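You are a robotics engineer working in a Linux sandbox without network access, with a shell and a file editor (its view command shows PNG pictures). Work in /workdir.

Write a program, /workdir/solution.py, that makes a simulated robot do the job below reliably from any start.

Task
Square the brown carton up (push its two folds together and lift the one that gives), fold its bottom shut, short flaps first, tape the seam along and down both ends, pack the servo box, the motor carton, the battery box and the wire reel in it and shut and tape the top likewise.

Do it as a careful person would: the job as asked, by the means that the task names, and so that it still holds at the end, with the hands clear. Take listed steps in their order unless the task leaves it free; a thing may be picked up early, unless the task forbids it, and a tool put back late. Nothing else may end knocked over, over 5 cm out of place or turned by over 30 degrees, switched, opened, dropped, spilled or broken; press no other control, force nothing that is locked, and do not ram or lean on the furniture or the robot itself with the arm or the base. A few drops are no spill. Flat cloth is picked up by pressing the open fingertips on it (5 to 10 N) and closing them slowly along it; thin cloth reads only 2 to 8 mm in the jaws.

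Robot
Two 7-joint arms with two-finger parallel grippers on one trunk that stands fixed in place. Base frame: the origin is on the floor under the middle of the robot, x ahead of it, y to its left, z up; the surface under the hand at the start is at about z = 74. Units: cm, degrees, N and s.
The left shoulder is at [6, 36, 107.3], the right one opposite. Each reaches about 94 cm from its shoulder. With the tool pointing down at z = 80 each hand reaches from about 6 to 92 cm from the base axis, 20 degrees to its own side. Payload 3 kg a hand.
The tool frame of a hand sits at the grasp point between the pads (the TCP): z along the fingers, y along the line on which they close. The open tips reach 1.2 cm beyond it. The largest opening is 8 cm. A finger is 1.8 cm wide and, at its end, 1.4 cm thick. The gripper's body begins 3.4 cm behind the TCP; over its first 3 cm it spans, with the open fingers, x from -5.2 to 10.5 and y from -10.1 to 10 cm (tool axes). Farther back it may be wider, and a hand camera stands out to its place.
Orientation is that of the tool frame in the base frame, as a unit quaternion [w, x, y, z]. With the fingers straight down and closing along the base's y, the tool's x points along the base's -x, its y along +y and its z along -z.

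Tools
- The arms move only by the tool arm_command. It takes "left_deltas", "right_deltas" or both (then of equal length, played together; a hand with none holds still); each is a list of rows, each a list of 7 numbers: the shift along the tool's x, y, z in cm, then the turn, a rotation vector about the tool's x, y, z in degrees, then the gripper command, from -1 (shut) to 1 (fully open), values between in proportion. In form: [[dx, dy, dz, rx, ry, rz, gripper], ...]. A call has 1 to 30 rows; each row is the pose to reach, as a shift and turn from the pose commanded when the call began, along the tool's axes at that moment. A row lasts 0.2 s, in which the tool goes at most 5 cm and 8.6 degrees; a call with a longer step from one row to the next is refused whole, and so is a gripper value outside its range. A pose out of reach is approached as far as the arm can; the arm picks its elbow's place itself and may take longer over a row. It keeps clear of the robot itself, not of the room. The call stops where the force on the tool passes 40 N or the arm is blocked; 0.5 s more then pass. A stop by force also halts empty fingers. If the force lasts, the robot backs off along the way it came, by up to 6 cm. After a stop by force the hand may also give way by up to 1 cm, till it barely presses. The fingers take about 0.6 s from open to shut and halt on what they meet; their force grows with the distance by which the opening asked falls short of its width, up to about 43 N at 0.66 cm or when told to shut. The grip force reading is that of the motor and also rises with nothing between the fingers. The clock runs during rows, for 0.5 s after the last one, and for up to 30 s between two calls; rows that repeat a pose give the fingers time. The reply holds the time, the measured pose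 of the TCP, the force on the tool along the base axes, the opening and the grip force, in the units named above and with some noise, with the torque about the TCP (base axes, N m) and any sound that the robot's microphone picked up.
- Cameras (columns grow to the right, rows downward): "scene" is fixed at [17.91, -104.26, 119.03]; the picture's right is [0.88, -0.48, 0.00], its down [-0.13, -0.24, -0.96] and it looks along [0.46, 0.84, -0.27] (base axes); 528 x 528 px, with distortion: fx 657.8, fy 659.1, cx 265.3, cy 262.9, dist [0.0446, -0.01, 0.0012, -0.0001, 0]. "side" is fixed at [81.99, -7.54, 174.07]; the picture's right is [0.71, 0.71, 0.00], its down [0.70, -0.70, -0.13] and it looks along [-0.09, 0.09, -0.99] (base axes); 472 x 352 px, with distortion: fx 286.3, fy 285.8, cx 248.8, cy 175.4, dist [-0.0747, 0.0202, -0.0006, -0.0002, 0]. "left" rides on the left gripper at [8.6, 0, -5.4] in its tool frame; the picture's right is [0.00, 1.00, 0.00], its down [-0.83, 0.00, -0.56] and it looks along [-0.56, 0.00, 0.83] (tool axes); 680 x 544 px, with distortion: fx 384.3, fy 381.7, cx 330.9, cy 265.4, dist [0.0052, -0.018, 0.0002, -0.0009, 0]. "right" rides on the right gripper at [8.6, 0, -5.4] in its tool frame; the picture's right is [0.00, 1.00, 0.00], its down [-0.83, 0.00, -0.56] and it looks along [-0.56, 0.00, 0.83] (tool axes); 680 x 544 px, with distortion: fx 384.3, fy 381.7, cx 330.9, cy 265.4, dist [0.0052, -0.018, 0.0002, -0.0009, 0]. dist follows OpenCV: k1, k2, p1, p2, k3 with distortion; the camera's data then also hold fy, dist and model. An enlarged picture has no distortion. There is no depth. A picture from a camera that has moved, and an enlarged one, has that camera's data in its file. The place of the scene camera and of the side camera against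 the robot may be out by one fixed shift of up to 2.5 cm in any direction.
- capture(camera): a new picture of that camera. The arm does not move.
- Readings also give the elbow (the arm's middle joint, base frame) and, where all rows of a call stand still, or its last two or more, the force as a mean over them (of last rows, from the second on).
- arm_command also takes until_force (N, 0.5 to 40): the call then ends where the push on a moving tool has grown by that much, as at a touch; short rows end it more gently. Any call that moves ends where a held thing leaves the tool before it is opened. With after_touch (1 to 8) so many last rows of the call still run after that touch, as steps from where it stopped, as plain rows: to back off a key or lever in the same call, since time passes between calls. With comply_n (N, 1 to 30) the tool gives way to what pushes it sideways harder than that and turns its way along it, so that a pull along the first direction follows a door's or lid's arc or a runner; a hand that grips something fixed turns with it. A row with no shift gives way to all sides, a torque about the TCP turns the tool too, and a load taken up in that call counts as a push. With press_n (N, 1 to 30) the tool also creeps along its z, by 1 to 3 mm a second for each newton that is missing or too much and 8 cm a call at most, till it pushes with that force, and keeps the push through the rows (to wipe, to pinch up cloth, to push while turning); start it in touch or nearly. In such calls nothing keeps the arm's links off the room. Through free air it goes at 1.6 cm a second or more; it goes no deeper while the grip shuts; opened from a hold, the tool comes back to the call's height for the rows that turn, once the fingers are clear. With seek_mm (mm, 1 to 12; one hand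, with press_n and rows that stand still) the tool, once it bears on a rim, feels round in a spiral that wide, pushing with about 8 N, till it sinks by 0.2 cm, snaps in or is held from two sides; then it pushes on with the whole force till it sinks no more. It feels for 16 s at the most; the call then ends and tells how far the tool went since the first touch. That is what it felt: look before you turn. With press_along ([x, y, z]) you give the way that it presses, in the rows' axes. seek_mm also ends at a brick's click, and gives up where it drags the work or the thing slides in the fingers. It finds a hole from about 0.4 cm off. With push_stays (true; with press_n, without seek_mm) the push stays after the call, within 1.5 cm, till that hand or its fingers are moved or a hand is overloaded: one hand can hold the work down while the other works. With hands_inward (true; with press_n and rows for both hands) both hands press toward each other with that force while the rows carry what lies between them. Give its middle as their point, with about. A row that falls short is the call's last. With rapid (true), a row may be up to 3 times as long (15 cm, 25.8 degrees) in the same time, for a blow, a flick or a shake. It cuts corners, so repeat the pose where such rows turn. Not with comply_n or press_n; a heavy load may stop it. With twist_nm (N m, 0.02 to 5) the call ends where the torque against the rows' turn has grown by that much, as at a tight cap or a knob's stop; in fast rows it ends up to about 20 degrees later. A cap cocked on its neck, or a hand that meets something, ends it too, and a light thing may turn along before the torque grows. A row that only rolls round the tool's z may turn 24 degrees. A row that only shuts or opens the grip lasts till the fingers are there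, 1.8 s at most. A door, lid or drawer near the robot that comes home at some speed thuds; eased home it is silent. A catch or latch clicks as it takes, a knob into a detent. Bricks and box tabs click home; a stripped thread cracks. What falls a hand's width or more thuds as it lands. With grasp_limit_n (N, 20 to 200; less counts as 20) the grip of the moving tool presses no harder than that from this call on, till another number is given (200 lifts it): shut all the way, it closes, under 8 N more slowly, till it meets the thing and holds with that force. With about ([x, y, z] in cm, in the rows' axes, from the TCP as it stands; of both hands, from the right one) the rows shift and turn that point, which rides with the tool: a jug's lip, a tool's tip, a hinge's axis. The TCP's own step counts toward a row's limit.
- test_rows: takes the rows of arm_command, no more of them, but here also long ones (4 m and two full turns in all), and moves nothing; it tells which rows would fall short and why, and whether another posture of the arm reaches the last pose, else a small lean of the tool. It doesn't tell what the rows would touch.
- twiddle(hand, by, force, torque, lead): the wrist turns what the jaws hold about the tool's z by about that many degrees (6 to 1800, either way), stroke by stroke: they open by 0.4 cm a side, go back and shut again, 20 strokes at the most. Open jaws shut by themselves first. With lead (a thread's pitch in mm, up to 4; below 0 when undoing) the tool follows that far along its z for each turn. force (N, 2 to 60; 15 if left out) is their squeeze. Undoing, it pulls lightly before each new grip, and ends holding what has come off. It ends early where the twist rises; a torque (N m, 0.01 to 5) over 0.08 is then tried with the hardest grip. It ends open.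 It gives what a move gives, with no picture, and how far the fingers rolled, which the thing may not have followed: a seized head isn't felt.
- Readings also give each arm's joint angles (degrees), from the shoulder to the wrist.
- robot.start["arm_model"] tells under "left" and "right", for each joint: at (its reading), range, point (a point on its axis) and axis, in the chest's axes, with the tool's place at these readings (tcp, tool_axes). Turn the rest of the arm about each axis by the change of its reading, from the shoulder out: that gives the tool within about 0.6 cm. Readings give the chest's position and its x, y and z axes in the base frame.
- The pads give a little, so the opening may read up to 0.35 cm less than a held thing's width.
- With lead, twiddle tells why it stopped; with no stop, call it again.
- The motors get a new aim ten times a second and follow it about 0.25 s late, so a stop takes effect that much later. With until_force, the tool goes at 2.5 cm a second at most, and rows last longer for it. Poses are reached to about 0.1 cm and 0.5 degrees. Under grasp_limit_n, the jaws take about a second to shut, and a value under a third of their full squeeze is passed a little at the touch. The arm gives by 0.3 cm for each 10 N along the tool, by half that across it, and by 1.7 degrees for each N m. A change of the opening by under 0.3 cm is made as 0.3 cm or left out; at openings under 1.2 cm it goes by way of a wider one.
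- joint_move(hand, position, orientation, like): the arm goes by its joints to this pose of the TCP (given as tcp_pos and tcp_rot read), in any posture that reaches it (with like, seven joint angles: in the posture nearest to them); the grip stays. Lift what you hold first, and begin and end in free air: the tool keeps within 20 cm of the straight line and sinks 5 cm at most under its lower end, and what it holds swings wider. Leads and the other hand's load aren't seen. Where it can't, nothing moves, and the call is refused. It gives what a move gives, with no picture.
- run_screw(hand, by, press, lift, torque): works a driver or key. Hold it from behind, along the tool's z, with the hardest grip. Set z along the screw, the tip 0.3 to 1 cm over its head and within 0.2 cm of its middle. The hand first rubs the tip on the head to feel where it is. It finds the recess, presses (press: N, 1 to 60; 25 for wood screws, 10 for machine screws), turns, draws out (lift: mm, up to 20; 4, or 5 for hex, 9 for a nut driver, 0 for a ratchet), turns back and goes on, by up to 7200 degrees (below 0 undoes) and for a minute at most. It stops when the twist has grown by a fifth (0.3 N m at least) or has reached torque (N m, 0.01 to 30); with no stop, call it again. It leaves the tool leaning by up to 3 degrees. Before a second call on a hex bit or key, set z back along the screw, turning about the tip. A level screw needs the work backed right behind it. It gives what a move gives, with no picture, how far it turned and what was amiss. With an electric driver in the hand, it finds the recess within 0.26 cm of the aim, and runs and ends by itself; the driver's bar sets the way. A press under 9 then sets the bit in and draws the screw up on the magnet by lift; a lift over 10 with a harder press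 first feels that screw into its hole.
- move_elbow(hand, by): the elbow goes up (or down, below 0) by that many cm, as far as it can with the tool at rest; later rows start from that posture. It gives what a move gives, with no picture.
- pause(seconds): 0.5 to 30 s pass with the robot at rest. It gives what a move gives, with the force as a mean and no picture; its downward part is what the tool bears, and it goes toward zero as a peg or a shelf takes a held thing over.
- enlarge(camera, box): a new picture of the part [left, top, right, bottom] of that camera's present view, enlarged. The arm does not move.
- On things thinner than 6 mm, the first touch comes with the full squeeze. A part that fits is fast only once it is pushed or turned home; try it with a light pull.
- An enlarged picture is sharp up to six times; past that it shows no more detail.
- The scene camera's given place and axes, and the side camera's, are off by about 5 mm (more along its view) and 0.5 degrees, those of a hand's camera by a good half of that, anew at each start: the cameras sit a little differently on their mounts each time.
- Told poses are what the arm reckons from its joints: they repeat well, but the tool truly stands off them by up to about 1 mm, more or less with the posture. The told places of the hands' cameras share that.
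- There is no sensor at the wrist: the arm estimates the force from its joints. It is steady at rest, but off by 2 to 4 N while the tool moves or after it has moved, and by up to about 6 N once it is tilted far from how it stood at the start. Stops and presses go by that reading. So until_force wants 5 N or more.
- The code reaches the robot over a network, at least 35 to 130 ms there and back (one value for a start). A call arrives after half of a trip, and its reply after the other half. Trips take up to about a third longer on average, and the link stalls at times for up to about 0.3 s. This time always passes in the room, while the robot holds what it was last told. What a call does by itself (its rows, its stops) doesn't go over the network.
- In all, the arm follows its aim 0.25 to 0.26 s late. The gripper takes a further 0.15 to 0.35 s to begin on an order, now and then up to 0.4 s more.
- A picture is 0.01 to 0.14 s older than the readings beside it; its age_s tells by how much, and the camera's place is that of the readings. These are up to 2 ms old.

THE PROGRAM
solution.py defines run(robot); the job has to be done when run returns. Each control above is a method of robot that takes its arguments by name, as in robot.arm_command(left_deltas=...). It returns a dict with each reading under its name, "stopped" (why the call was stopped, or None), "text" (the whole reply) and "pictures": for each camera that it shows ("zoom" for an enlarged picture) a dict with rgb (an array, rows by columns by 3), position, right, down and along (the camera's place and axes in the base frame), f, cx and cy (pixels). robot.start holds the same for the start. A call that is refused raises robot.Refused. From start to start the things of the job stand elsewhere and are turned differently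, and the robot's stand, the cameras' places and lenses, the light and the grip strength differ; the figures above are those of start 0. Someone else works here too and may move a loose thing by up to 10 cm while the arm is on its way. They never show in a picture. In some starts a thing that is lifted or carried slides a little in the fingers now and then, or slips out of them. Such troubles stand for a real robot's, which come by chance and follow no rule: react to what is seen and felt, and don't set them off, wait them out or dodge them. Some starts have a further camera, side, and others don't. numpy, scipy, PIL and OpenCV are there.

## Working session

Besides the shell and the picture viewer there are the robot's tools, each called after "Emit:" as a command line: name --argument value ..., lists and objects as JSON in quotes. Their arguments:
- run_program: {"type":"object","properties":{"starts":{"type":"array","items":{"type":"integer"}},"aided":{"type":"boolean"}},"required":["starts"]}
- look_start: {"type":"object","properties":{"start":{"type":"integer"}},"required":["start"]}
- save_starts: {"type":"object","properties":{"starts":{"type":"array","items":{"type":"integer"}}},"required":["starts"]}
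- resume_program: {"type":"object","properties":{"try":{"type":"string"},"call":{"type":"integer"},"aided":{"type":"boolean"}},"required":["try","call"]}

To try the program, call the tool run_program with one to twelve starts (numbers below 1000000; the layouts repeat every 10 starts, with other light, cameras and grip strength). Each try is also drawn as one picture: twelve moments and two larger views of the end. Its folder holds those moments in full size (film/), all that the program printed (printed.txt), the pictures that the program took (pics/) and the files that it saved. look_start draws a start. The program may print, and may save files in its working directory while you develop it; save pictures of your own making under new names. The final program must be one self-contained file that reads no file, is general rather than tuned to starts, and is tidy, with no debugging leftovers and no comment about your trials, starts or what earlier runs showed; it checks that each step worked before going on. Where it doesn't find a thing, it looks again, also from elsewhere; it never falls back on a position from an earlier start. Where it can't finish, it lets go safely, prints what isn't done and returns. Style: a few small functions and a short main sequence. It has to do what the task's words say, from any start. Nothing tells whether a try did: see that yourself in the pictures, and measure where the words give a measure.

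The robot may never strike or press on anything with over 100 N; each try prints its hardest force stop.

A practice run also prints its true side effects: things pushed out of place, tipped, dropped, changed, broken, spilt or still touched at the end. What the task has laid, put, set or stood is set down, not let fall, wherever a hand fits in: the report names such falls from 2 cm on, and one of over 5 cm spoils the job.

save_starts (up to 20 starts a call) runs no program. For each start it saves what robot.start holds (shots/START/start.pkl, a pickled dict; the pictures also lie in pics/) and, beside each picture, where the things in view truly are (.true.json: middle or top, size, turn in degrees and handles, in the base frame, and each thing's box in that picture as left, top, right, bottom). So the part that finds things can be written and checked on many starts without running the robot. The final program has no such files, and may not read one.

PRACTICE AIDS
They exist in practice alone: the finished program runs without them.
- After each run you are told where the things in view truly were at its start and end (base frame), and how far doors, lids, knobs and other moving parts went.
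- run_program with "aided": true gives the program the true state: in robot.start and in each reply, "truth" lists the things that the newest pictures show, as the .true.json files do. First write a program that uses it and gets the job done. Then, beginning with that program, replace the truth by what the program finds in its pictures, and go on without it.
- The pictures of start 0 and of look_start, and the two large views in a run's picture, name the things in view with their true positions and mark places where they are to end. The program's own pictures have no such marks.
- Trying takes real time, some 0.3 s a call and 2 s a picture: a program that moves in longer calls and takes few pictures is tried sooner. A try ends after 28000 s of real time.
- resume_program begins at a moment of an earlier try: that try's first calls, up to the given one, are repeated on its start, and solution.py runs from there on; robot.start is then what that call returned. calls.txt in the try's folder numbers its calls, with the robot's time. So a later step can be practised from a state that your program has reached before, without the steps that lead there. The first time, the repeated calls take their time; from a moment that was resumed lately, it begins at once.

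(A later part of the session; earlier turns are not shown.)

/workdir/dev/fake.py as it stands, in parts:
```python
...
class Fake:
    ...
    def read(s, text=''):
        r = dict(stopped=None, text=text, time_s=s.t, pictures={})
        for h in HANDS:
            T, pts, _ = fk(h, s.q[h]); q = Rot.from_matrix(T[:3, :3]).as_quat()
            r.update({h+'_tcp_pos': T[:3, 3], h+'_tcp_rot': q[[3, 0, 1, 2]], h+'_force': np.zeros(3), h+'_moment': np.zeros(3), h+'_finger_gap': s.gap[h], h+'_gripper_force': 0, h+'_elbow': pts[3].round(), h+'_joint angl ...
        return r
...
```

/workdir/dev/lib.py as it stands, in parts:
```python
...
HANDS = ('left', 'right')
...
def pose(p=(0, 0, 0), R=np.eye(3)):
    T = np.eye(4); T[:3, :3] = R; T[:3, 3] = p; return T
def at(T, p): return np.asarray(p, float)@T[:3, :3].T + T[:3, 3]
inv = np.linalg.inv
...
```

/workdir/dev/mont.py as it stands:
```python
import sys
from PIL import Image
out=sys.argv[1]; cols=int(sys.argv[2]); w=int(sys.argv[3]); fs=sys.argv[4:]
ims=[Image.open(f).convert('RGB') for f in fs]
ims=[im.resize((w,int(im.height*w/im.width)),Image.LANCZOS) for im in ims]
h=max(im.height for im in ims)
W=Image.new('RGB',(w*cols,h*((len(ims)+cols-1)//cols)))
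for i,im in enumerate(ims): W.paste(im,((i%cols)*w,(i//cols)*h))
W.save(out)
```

View /workdir/tmp/m.png

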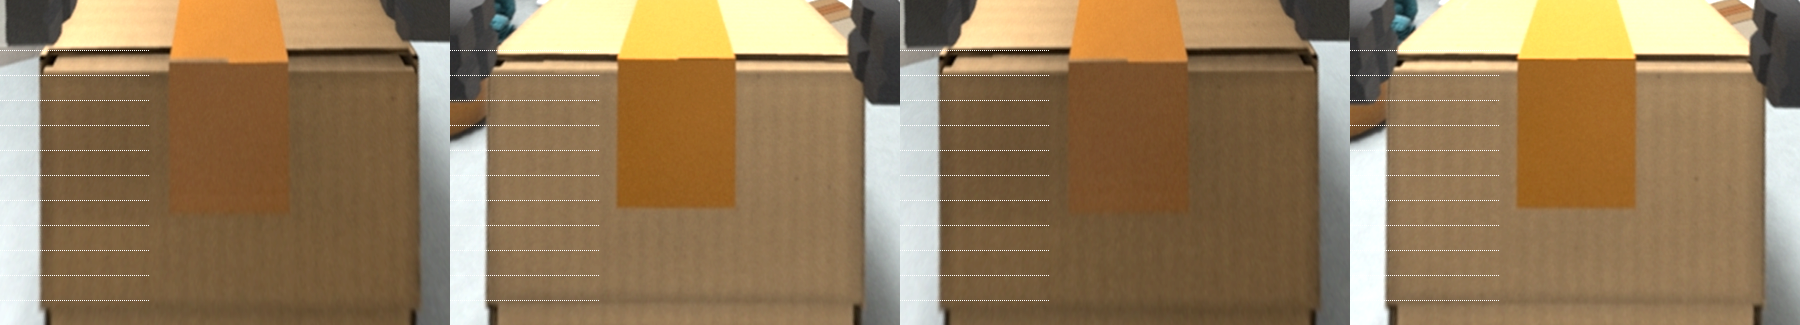

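```bash
cd /workdir
cat > tmp/a.py <<'E'
exec(open('dev/lib.py').read())
import json,glob
for s in range(20):
    st=pickle.load(open(f'shots/{s}/start.pkl','rb')); out=''
    for h in HANDS:
        q=st[h+'_tcp_rot']; T=pose(st[h+'_tcp_pos'],Rot.from_quat([q[1],q[2],q[3],q[0]]).as_matrix()); p=st['pictures'][h]
        out+=f" {h[0]} tcp{T[:3,3].round()} cam{at(inv(T),p['position']).round(1)} al{(T[:3,:3].T@p['along']).round(2)} f{p['f']:.0f} {p['rgb'].shape[:2]}"
    print(s,out,list(st['pictures']))
print(st['pictures']['left'].keys(), st.keys())
E
python3 tmp/a.py; python3 dev/mont.py tmp/m.png 5 380 $(for i in 0 1 2 3 4 5 6 7 8 9; do echo shots/$i/pics/000_side.png; done); sed -n 1,32p runs/028_start7/printed.txt | cut -c1-130
```

```text
0  l tcp[49 22 105] cam[8.7 0.1 -5.5] al[-0.56 0 0.83] f384 (544, 680) r tcp[63 -22 108] cam[8.6 -0.1 -5.4] al[-0.56 0 0.83] f384 (544, 680) ['scene', 'right', 'left', 'side']
1  l tcp[40 32 101] cam[8.6 0.1 -5.5] al[-0.56 0 0.83] f384 (544, 680) r tcp[52 -8 99] cam[8.6 0 -5.4] al[-0.56 0 0.83] f384 (544, 680) ['scene', 'right', 'left', 'side']
2  l tcp[53 29 107] cam[8.6 0 -5.5] al[-0.56 0 0.83] f384 (544, 680) r tcp[66 -15 106] cam[8.7 0 -5.4] al[-0.56 0 0.83] f384 (544, 680) ['scene', 'right', 'left', 'side']
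3  l tcp[45 39 98] cam[8.6 -0.1 -5.5] al[-0.56 0 0.83] f384 (544, 680) r tcp[52 -7 98] cam[8.6 0.1 -5.4] al[-0.56 0 0.83] f384 (544, 680) ['scene', 'right', 'left', 'side']
4  l tcp[49 32 102] cam[8.7 0 -5.5] al[-0.56 0 0.83] f384 (544, 680) r tcp[48 -6 102] cam[8.6 0 -5.4] al[-0.56 0 0.83] f384 (544, 680) ['scene', 'right', 'left', 'side']
5  l tcp[55 37 105] cam[8.5 0 -5.5] al[-0.56 0 0.83] f384 (544, 680) r tcp[53 -10 102] cam[8.7 0 -5.4] al[-0.56 0 0.83] f384 (544, 680) ['scene', 'right', 'left', 'side']
6  l tcp[45 30 101] cam[8.6 0.1 -5.5] al[-0.56 0 0.83] f384 (544, 680) r tcp[60 -11 102] cam[8.7 0 -5.4] al[-0.56 0 0.83] f384 (544, 680) ['scene', 'right', 'left', 'side']
7  l tcp[51 33 106] cam[8.7 -0.1 -5.5] al[-0.56 0 0.83] f384 (544, 680) r tcp[48 -7 98] cam[8.6 0 -5.4] al[-0.56 0 0.83] f384 (544, 680) ['scene', 'right', 'left', 'side']
8  l tcp[48 29 97] cam[8.5 -0.1 -5.5] al[-0.56 0 0.83] f384 (544, 680) r tcp[64 -21 102] cam[8.7 0.1 -5.4] al[-0.56 0 0.83] f384 (544, 680) ['scene', 'right', 'left', 'side']
9  l tcp[59 37 98] cam[8.5 0 -5.5] al[-0.56 0 0.83] f384 (544, 680) r tcp[58 -15 98] cam[8.7 0 -5.4] al[-0.56 0 0.83] f384 (544, 680) ['scene', 'right', 'left', 'side']
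10  l tcp[57 24 107] cam[8.6 0.1 -5.5] al[-0.56 0 0.83] f384 (544, 680) r tcp[62 -16 100] cam[8.6 -0.1 -5.4] al[-0.56 0 0.83] f384 (544, 680) ['scene', 'right', 'left', 'side']
11  l tcp[46 28 102] cam[8.7 0.1 -5.5] al[-0.56 0 0.83] f384 (544, 680) r tcp[48 -7 102] cam[8.6 -0.1 -5.4] al[-0.56 0 0.83] f384 (544, 680) ['scene', 'right', 'left', 'side']
12  l tcp[48 30 102] cam[8.7 -0.1 -5.5] al[-0.56 0 0.83] f384 (544, 680) r tcp[64 -14 107] cam[8.6 0.1 -5.4] al[-0.56 0 0.83] f384 (544, 680) ['scene', 'right', 'left', 'side']
13  l tcp[41 33 104] cam[8.7 -0.1 -5.5] al[-0.56 0 0.83] f384 (544, 680) r tcp[54 -12 104] cam[8.6 0 -5.4] al[-0.56 0 0.83] f384 (544, 680) ['scene', 'right', 'left', 'side']
14  l tcp[42 30 101] cam[8.6 -0.1 -5.5] al[-0.56 0 0.83] f384 (544, 680) r tcp[48 -6 98] cam[8.6 0.1 -5.4] al[-0.56 0 0.83] f384 (544, 680) ['scene', 'right', 'left', 'side']
15  l tcp[43 35 99] cam[8.6 -0.2 -5.5] al[-0.56 0 0.83] f384 (544, 680) r tcp[65 -2 104] cam[8.6 0.1 -5.4] al[-0.56 0 0.83] f384 (544, 680) ['scene', 'right', 'left', 'side']
16  l tcp[45 26 101] cam[8.5 0 -5.5] al[-0.56 0 0.83] f384 (544, 680) r tcp[65 -20 98] cam[8.7 0 -5.4] al[-0.56 0 0.83] f384 (544, 680) ['scene', 'right', 'left', 'side']
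17  l tcp[49 46 101] cam[8.6 0.1 -5.5] al[-0.56 0 0.83] f384 (544, 680) r tcp[65 -16 108] cam[8.6 -0.1 -5.4] al[-0.56 0 0.83] f384 (544, 680) ['scene', 'right', 'left', 'side']
18  l tcp[54 36 108] cam[8.7 0 -5.5] al[-0.56 0 0.83] f384 (544, 680) r tcp[57 -16 101] cam[8.6 0 -5.4] al[-0.56 0 0.83] f384 (544, 680) ['scene', 'right', 'left', 'side']
19  l tcp[48 31 107] cam[8.7 0.1 -5.5] al[-0.56 0 0.83] f384 (544, 680) r tcp[56 -13 105] cam[8.6 0 -5.4] al[-0.56 0 0.83] f384 (544, 680) ['scene', 'right', 'left', 'side']
dict_keys(['position', 'right', 'down', 'along', 'f', 'cx', 'cy', 'fy', 'dist', 'model', 'age_s', 'rgb']) dict_keys(['stopped', 'text', 'time_s', 'left_tcp_pos', 'left_tcp_rot', 'left_force', 'left_moment', 'left_finger_gap', 'left_gripper_force', 'left_joint angles', 'left_elbow', 'right_tcp_pos', 'right_tcp_rot', 'right_force', 'right_moment', 'right_finger_gap', 'right_gripper_force', 'right_joint angles', 'right_elbow', 'chest position', 'chest axes', 'pictures', 'arm_model'])
#1  L[71 4.4 85.2] F[0 0 0] g4.0 R[71 -20.4 85.3] F[0 0 -1] g4.0
#2  L[71 4.4 77.3] F[0 -2 2] g4.0 R[71 -20.4 77.3] F[0 0 1] g4.0
#3  L[71.1 4.4 76.2] F[-3 1 9] g4.0 off 0.4,0 R[71 -20.4 76.4] F[-3 0 8] g4.0 off 0.5,0
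#4  L[64.2 7.4 76.2] F[4 -1 7] g4.0 off 0.5,0 R[64.3 -17.4 76.4] F[4 0 9] g4.0 off 0.5,0
#5  L[64 7.4 79.2] F[-1 -2 1] g4.0 R[64 -17.4 79.2] F[2 2 1] g4.0
    bbf=0 btf=0 bw=178 fbf=0 ftf=0 lbf=0 ltf=0 lw=2 rbf=0 rtf=0 rw=2 body [64.2, 3.4, 74.2] yaw -90.0 tilt 0 [28.49, 21.41, 126.01
#7  L[64.2 16.6 78] F[0 -2 0] g4.0 R[64.2 -24.8 76.9] F[1 1 0] g4.0
#8  L[64.3 16.6 75.5] F[-1 -1 1] g4.0 R[64.2 -24.8 75.6] F[2 0 1] g4.0
#9  L[64.3 15.4 75.4] F[-1 17 2] g4.0 off 0.8,0 R[64.3 -23.8 75.7] F[0 -14 1] g4.0 off 0.8,0
#10  L[64.2 15.3 77.9] F[0 3 -1] g4.0 R[64.3 -21 84.3] F[2 -1 2] g4.0
    bbf=0 btf=0 bw=135 fbf=0 ftf=0 lbf=0 ltf=0 lw=45 rbf=0 rtf=0 rw=45 body [64.0, 3.1, 75.5] yaw -90.0 tilt 7 [31.29, 30.72, 127.
#12  L[64.2 10.7 88.7] F[-1 4 -4] g4.0 R[64.3 -8 90.6] F[3 -1 1] g4.0
    bbf=0 btf=0 bw=45 fbf=0 ftf=0 lbf=0 ltf=0 lw=135 rbf=0 rtf=0 rw=135 body [64.1, 0.8, 81.9] yaw -90.0 tilt 40 [30.79, 39.4, 128
#15  L[64.3 15.3 80.2] F[0 8 2] g4.0 off 0.4,0 R[64.4 -9 90.9] F[-1 -1 24] g4.0 off 1.0,0
    bbf=0 btf=0 bw=79 fbf=0 ftf=0 lbf=0 ltf=0 lw=101 rbf=0 rtf=0 rw=101 body [64.1, 3.3, 77.2] yaw -90.0 tilt 16 [33.7, 41.17, 123
#17  L[64.3 16 76.1] F[-3 8 10] g4.0 off 0.6,1 R[64.4 -10.3 90.8] F[1 -1 20] g4.0 off 1.0,0
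    bbf=0 btf=0 bw=96 fbf=0 ftf=0 lbf=0 ltf=0 lw=84 rbf=0 rtf=0 rw=84 body [64.2, 3.6, 75.1] yaw -90.0 tilt 5 [34.81, 40.39, 122.0
#19  L[64.2 18.1 76.7] F[-2 2 -2] g4.0 R[64.2 -12.1 91.3] F[2 3 0] g4.0
    bbf=0 btf=0 bw=104 fbf=0 ftf=0 lbf=0 ltf=0 lw=76 rbf=0 rtf=0 rw=76 body [64.1, 3.7, 74.2] yaw -90.0 tilt 0 [34.29, 41.38, 122.
#21  L[64.2 20.2 100.1] F[0 -1 0] g4.0 R[55.1 -29.9 105] F[1 1 0] g4.0
    bbf=0 btf=0 bw=104 fbf=0 ftf=0 lbf=0 ltf=0 lw=76 rbf=0 rtf=0 rw=76 body [64.1, 3.7, 74.2] yaw -90.0 tilt 0 [20.79, 32.11, 136.
#23  L[54 28 108] F[0 -2 -1] g4.0 R[54 -28 108] F[0 -1 0] g4.0
#24  R[47.7 0.1 89.2] F[3 0 5] g4.0
#25  R[53.7 0.1 89.1] F[3 0 3] g4.0
#26  R[53.7 0 89.1] F[3 0 3] g0.3
    bbf=-0 btf=0 bw=104 fbf=0 ftf=0 lbf=0 ltf=0 lw=76 rbf=0 rtf=0 rw=76 body [64.1, 3.7, 74.2] yaw -90.0 tilt 0 [8.21, 35.6, 139.9
#28  R[72 -7.9 100.1] F[0 1 0] g0.3
#29  R[61.7 -15.3 99] F[0 0 -2] g0.3
#30  R[61.7 -15.2 97] F[0 -1 0] g0.3
#31  R[61.8 -15.2 97] F[1 -1 0] g4.0
#32  R[61.7 -15.2 106.1] F[2 1 0] g4.0
    bbf=-0 btf=0 bw=97 fbf=0 ftf=0 lbf=0 ltf=0 lw=83 rbf=0 rtf=0 rw=83 body [68.8, -1.5, 86.6] yaw 160.0 tilt 90 [8.2, 35.58, 139.
```

View /workdir/tmp/m.png

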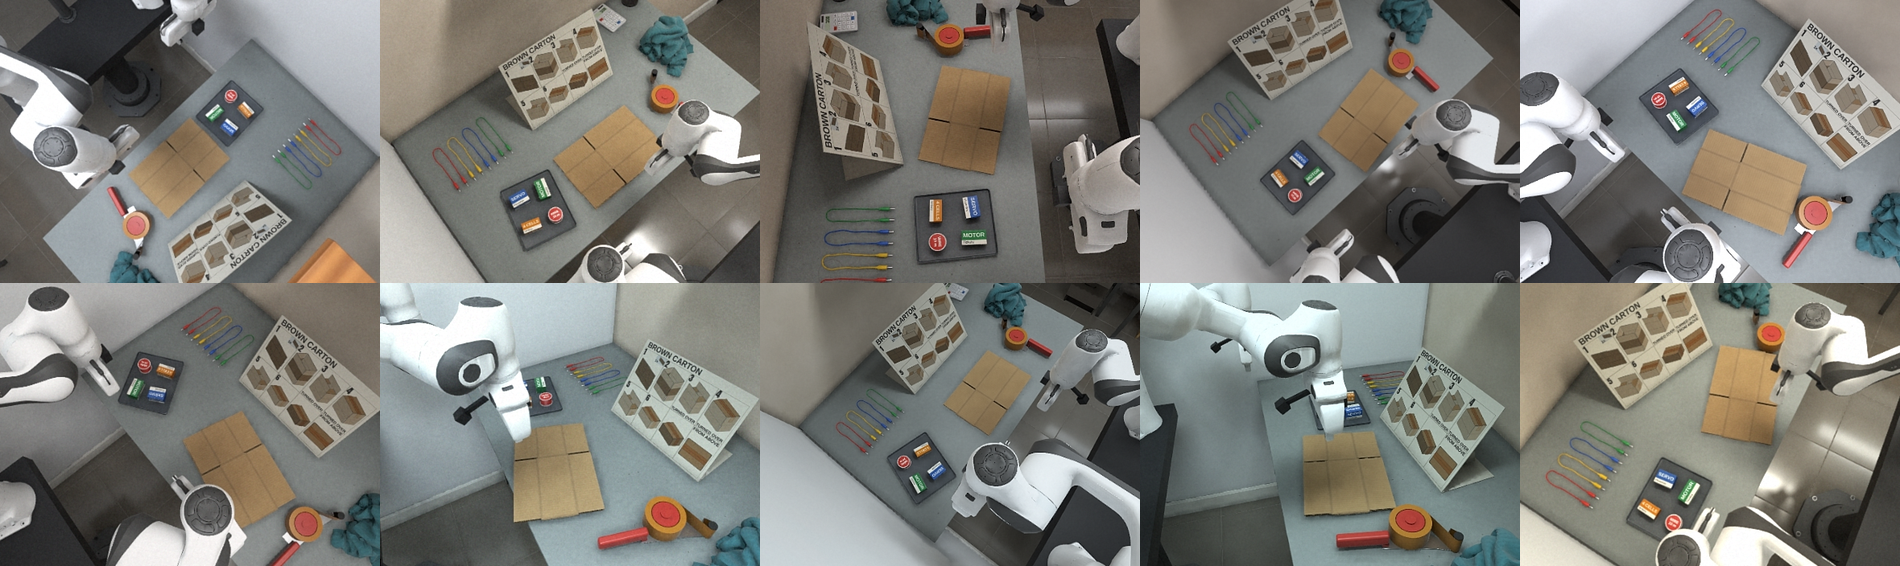

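```bash
cd /workdir && ls dev && ls | head -50
```

```text
e.py
e1.py
e2.py
e3.py
e4.py
emu.py
f1.py
fake.py
g1.py
g2.py
g3.py
harness.py
k2.py
kin.py
lib.py
lib0.py
mk.sh
mont.py
s1.py
tails.py
__pycache__
dev
pics
runs
shots
solution.py
start0
tmp
```

```bash
cd /workdir && cat dev/lib.py && cat dev/harness.py && cat dev/mk.sh
```

```text
import numpy as np, cv2, os, sys, pickle
from scipy.spatial.transform import Rotation as Rot
from PIL import Image
np.set_printoptions(precision=2, suppress=True, linewidth=200, formatter={'float': lambda v: f'{round(v, 2)+0:g}'})
X, Y, Z = np.eye(3)
DOWN = np.diag([-1., 1, -1])
HANDS = ('left', 'right')
def vec(*v): return np.array(v, float)
def unit(v):
    v = np.asarray(v, float); return v/np.linalg.norm(v)
def rot(axis, deg): return Rot.from_rotvec(unit(axis)*np.radians(deg)).as_matrix()
def rotvec(R): return Rot.from_matrix(R).as_rotvec(degrees=True)
def axes(z, x):
    z = unit(z); x = unit(x - z*(z@x)); return np.column_stack([x, np.cross(z, x), z])
def pose(p=(0, 0, 0), R=np.eye(3)):
    T = np.eye(4); T[:3, :3] = R; T[:3, 3] = p; return T
def at(T, p): return np.asarray(p, float)@T[:3, :3].T + T[:3, 3]
inv = np.linalg.inv
def shifted(T, d): return pose(d)@T
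def blend(A, B, t):
    w = rotvec(A[:3, :3].T@B[:3, :3])
    return pose(A[:3, 3]*(1-t)+B[:3, 3]*t, A[:3, :3]@Rot.from_rotvec(w*t, degrees=True).as_matrix())
def apart(A, B): return np.linalg.norm(A[:3, 3]-B[:3, 3]), np.linalg.norm(rotvec(A[:3, :3].T@B[:3, :3]))
def project(pic, P):
    d = np.atleast_2d(P)-pic['position']
    x = d@pic['right']/(d@pic['along']); y = d@pic['down']/(d@pic['along'])
    k1, k2, p1, p2, k3 = pic.get('dist', np.zeros(5)); r2 = x*x+y*y
    f = 1+k1*r2+k2*r2**2+k3*r2**3
    xd = x*f+2*p1*x*y+p2*(r2+2*x*x); yd = y*f+p1*(r2+2*y*y)+2*p2*x*y
    return np.column_stack([pic['cx']+pic['f']*xd, pic['cy']+pic.get('fy', pic['f'])*yd])
def rays(pic, uv):
    K = np.array([[pic['f'], 0, pic['cx']], [0, pic.get('fy', pic['f']), pic['cy']], [0, 0, 1]], float)
    n = cv2.undistortPoints(np.asarray(uv, float).reshape(-1, 1, 2), K, np.asarray(pic.get('dist', np.zeros(5)), float)).reshape(-1, 2)
    return n[:, :1]*pic['right']+n[:, 1:]*pic['down']+pic['along']
def onz(pic, uv, z):
    d = rays(pic, uv); return pic['position']+d*((z-pic['position'][2])/d[:, 2])[:, None]
KNOWN = None
class Bot:
    def __init__(s, robot):
        s.r = robot; s.last = robot.start; s.calls = 0; s.truth = {}; s.quiet = False
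        s.aim = {h: s.tcp(h) for h in HANDS}
        s.gap = {h: s.last[h+'_finger_gap'] if s.last[h+'_gripper_force'] < 5 else 0 for h in HANDS}
        s.note(robot.start)
    def note(s, r):
        for t in r.get('truth') or []: s.truth[t['name']] = t
    def call(s, name, **kw):
        r = getattr(s.r, name)(**kw); s.last = {**s.last, **r}; s.calls += 1; s.note(r); return r
    def tcp(s, h):
        q = s.last[h+'_tcp_rot']
        return pose(s.last[h+'_tcp_pos'], Rot.from_quat([q[1], q[2], q[3], q[0]]).as_matrix())
    def force(s, h): return np.array(s.last[h+'_force'], float)
    def move(s, left=None, right=None, gap=None, step=4.0, turn=7.5, tag='', **kw):
        ways = {h: [w] if isinstance(w, np.ndarray) else list(w) for h, w in zip(HANDS, (left, right)) if w is not None}
        n = max(map(len, ways.values()))
        ways = {h: [s.aim[h]]+w+w[-1:]*(n-len(w)) for h, w in ways.items()}
        gaps = {h: np.broadcast_to(s.gap[h] if gap is None else gap[h] if isinstance(gap, dict) else gap, n) for h in ways}
        rows = []; opening = []
        for i in range(n):
            k = int(max(1, *(np.ceil(np.max(np.divide(apart(w[i], w[i+1]), (step, turn)))-1e-6) for w in ways.values())))
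            rows += [{h: blend(w[i], w[i+1], (j+1)/k) for h, w in ways.items()} for j in range(k)]
            opening += [{h: float(gaps[h][i]) for h in ways}]*k
        s.gap.update(opening[-1])
        for i in range(0, len(rows), 30):
            part = rows[i:i+30]; args = {}
            for h in ways:
                rel = [inv(s.aim[h])@r[h] for r in part]
                args[h+'_deltas'] = [[*map(float, T[:3, 3]), *map(float, rotvec(T[:3, :3])), g[h]/4-1] for T, g in zip(rel, opening[i:])]
            r = s.call('arm_command', **args, **kw)
            extra = [l[:260] for l in r['text'].split('\n') if not l.startswith(('left_', 'right_', 'time_s', 'chest', 'left joints allow', 'right joints allow', 'stops so far'))]
            reset = 'now the measured' in r['text'] or 'out of reach' in r['text']
            ok = not r['stopped'] and not reset
            msg = ''
            for h in ways:
                d, a = apart(part[-1][h], s.tcp(h))
                lost = d > 1+0.08*np.linalg.norm(s.force(h))
                if lost and ok: print('LOST?', r['text'])
                s.aim[h] = s.tcp(h) if not ok or lost or 'press_n' in kw or 'comply_n' in kw else part[-1][h]
                msg += f" {h[0].upper()}{s.tcp(h)[:3, 3].round(1)} F{s.force(h).round(0)} g{r[h+'_finger_gap']:.1f}" + (f" off {d:.1f},{a:.0f}" if d > .3 or a > 1.5 else '')
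            if not s.quiet or not ok: print(f"#{s.calls} {tag}{msg}", *extra)
            if not ok: return False
        return True
    def go(s, h, T, **kw): return s.move(**{h: T}, **kw)
    def grip(s, h, gap, **kw): return s.go(h, s.aim[h], gap=gap, **kw)
    def snap(s, cam, name=None, box=None):
        r = s.call('capture', camera=cam) if box is None else s.call('enlarge', camera=cam, box=[int(v) for v in box])
        pic = r['pictures'][cam if box is None else 'zoom']
        if name:
            Image.fromarray(pic['rgb']).save(name+'.png'); pickle.dump(pic, open(name+'.pkl', 'wb'))
        return pic
    def angles(s):
        return ' '.join(f"{''.join(w[0] for w in n.split()[2:])}={t['now']+0:.0f}" for n, t in sorted(s.truth.items()) if 'now' in t) + f" body {s.truth['brown carton']['centre']} yaw {s.truth['brown carton']['yaw']} tilt {s.truth['brown carton']['tilt']}"
def zoom_at(b, pic, cam, P, half, name):
    u, v = project(pic, P)[0]; h, w = pic['rgb'].shape[:2]
    u = np.clip(u, half, w-half); v = np.clip(v, half, h-half)
    return b.snap(cam, name, [u-half, v-half, u+half, v+half])

class Recorder:
    def __init__(s, robot, old):
        s._r = robot; s._old = old; s._log = [old[0] if old else ('start', {}, robot.start)]
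        s.start = s._log[0][2]; s.Refused = robot.Refused; s._out = sys.stdout
        if len(old) > 1: sys.stdout = open('replayed.txt', 'w')
    def __getattr__(s, name):
        def f(**kw):
            i = len(s._log)
            if i < len(s._old):
                n, k, r = s._old[i]
                assert n == name, ('replay differs', i, n, name)
                if name == 'arm_command':
                    for key in ('left_deltas', 'right_deltas'):
                        if (key in k) != (key in kw) or key in k and np.abs(np.array(k[key][-1])-kw[key][-1]).max() > .3: print('replay rows differ at', i, file=s._out)
                if i == len(s._old)-1: sys.stdout = s._out
            else:
                try: r = getattr(s._r, name)(**kw)
                except s.Refused as e: r = ('refused', str(e))
            s._log.append((name, kw, r))
            if isinstance(r, tuple): raise s.Refused(r[1])
            return r
        return f
_run = run
def run(robot):
    old = pickle.load(open(f'../{RESUME[0]}/log.pkl', 'rb'))[:RESUME[1]+1] if RESUME else []
    rec = Recorder(robot, old)
    try: _run(rec)
    finally:
        sys.stdout = rec._out
        pickle.dump(rec._log, open('log.pkl', 'wb'))
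#!/bin/bash
cd /workdir
R=None; [ -n "$2" ] && R="('$2', $3)"
{ cat ${LIB:-dev/lib.py} $1; echo "RESUME = $R"; cat dev/harness.py; } > solution.py
python3 -m py_compile solution.py
```

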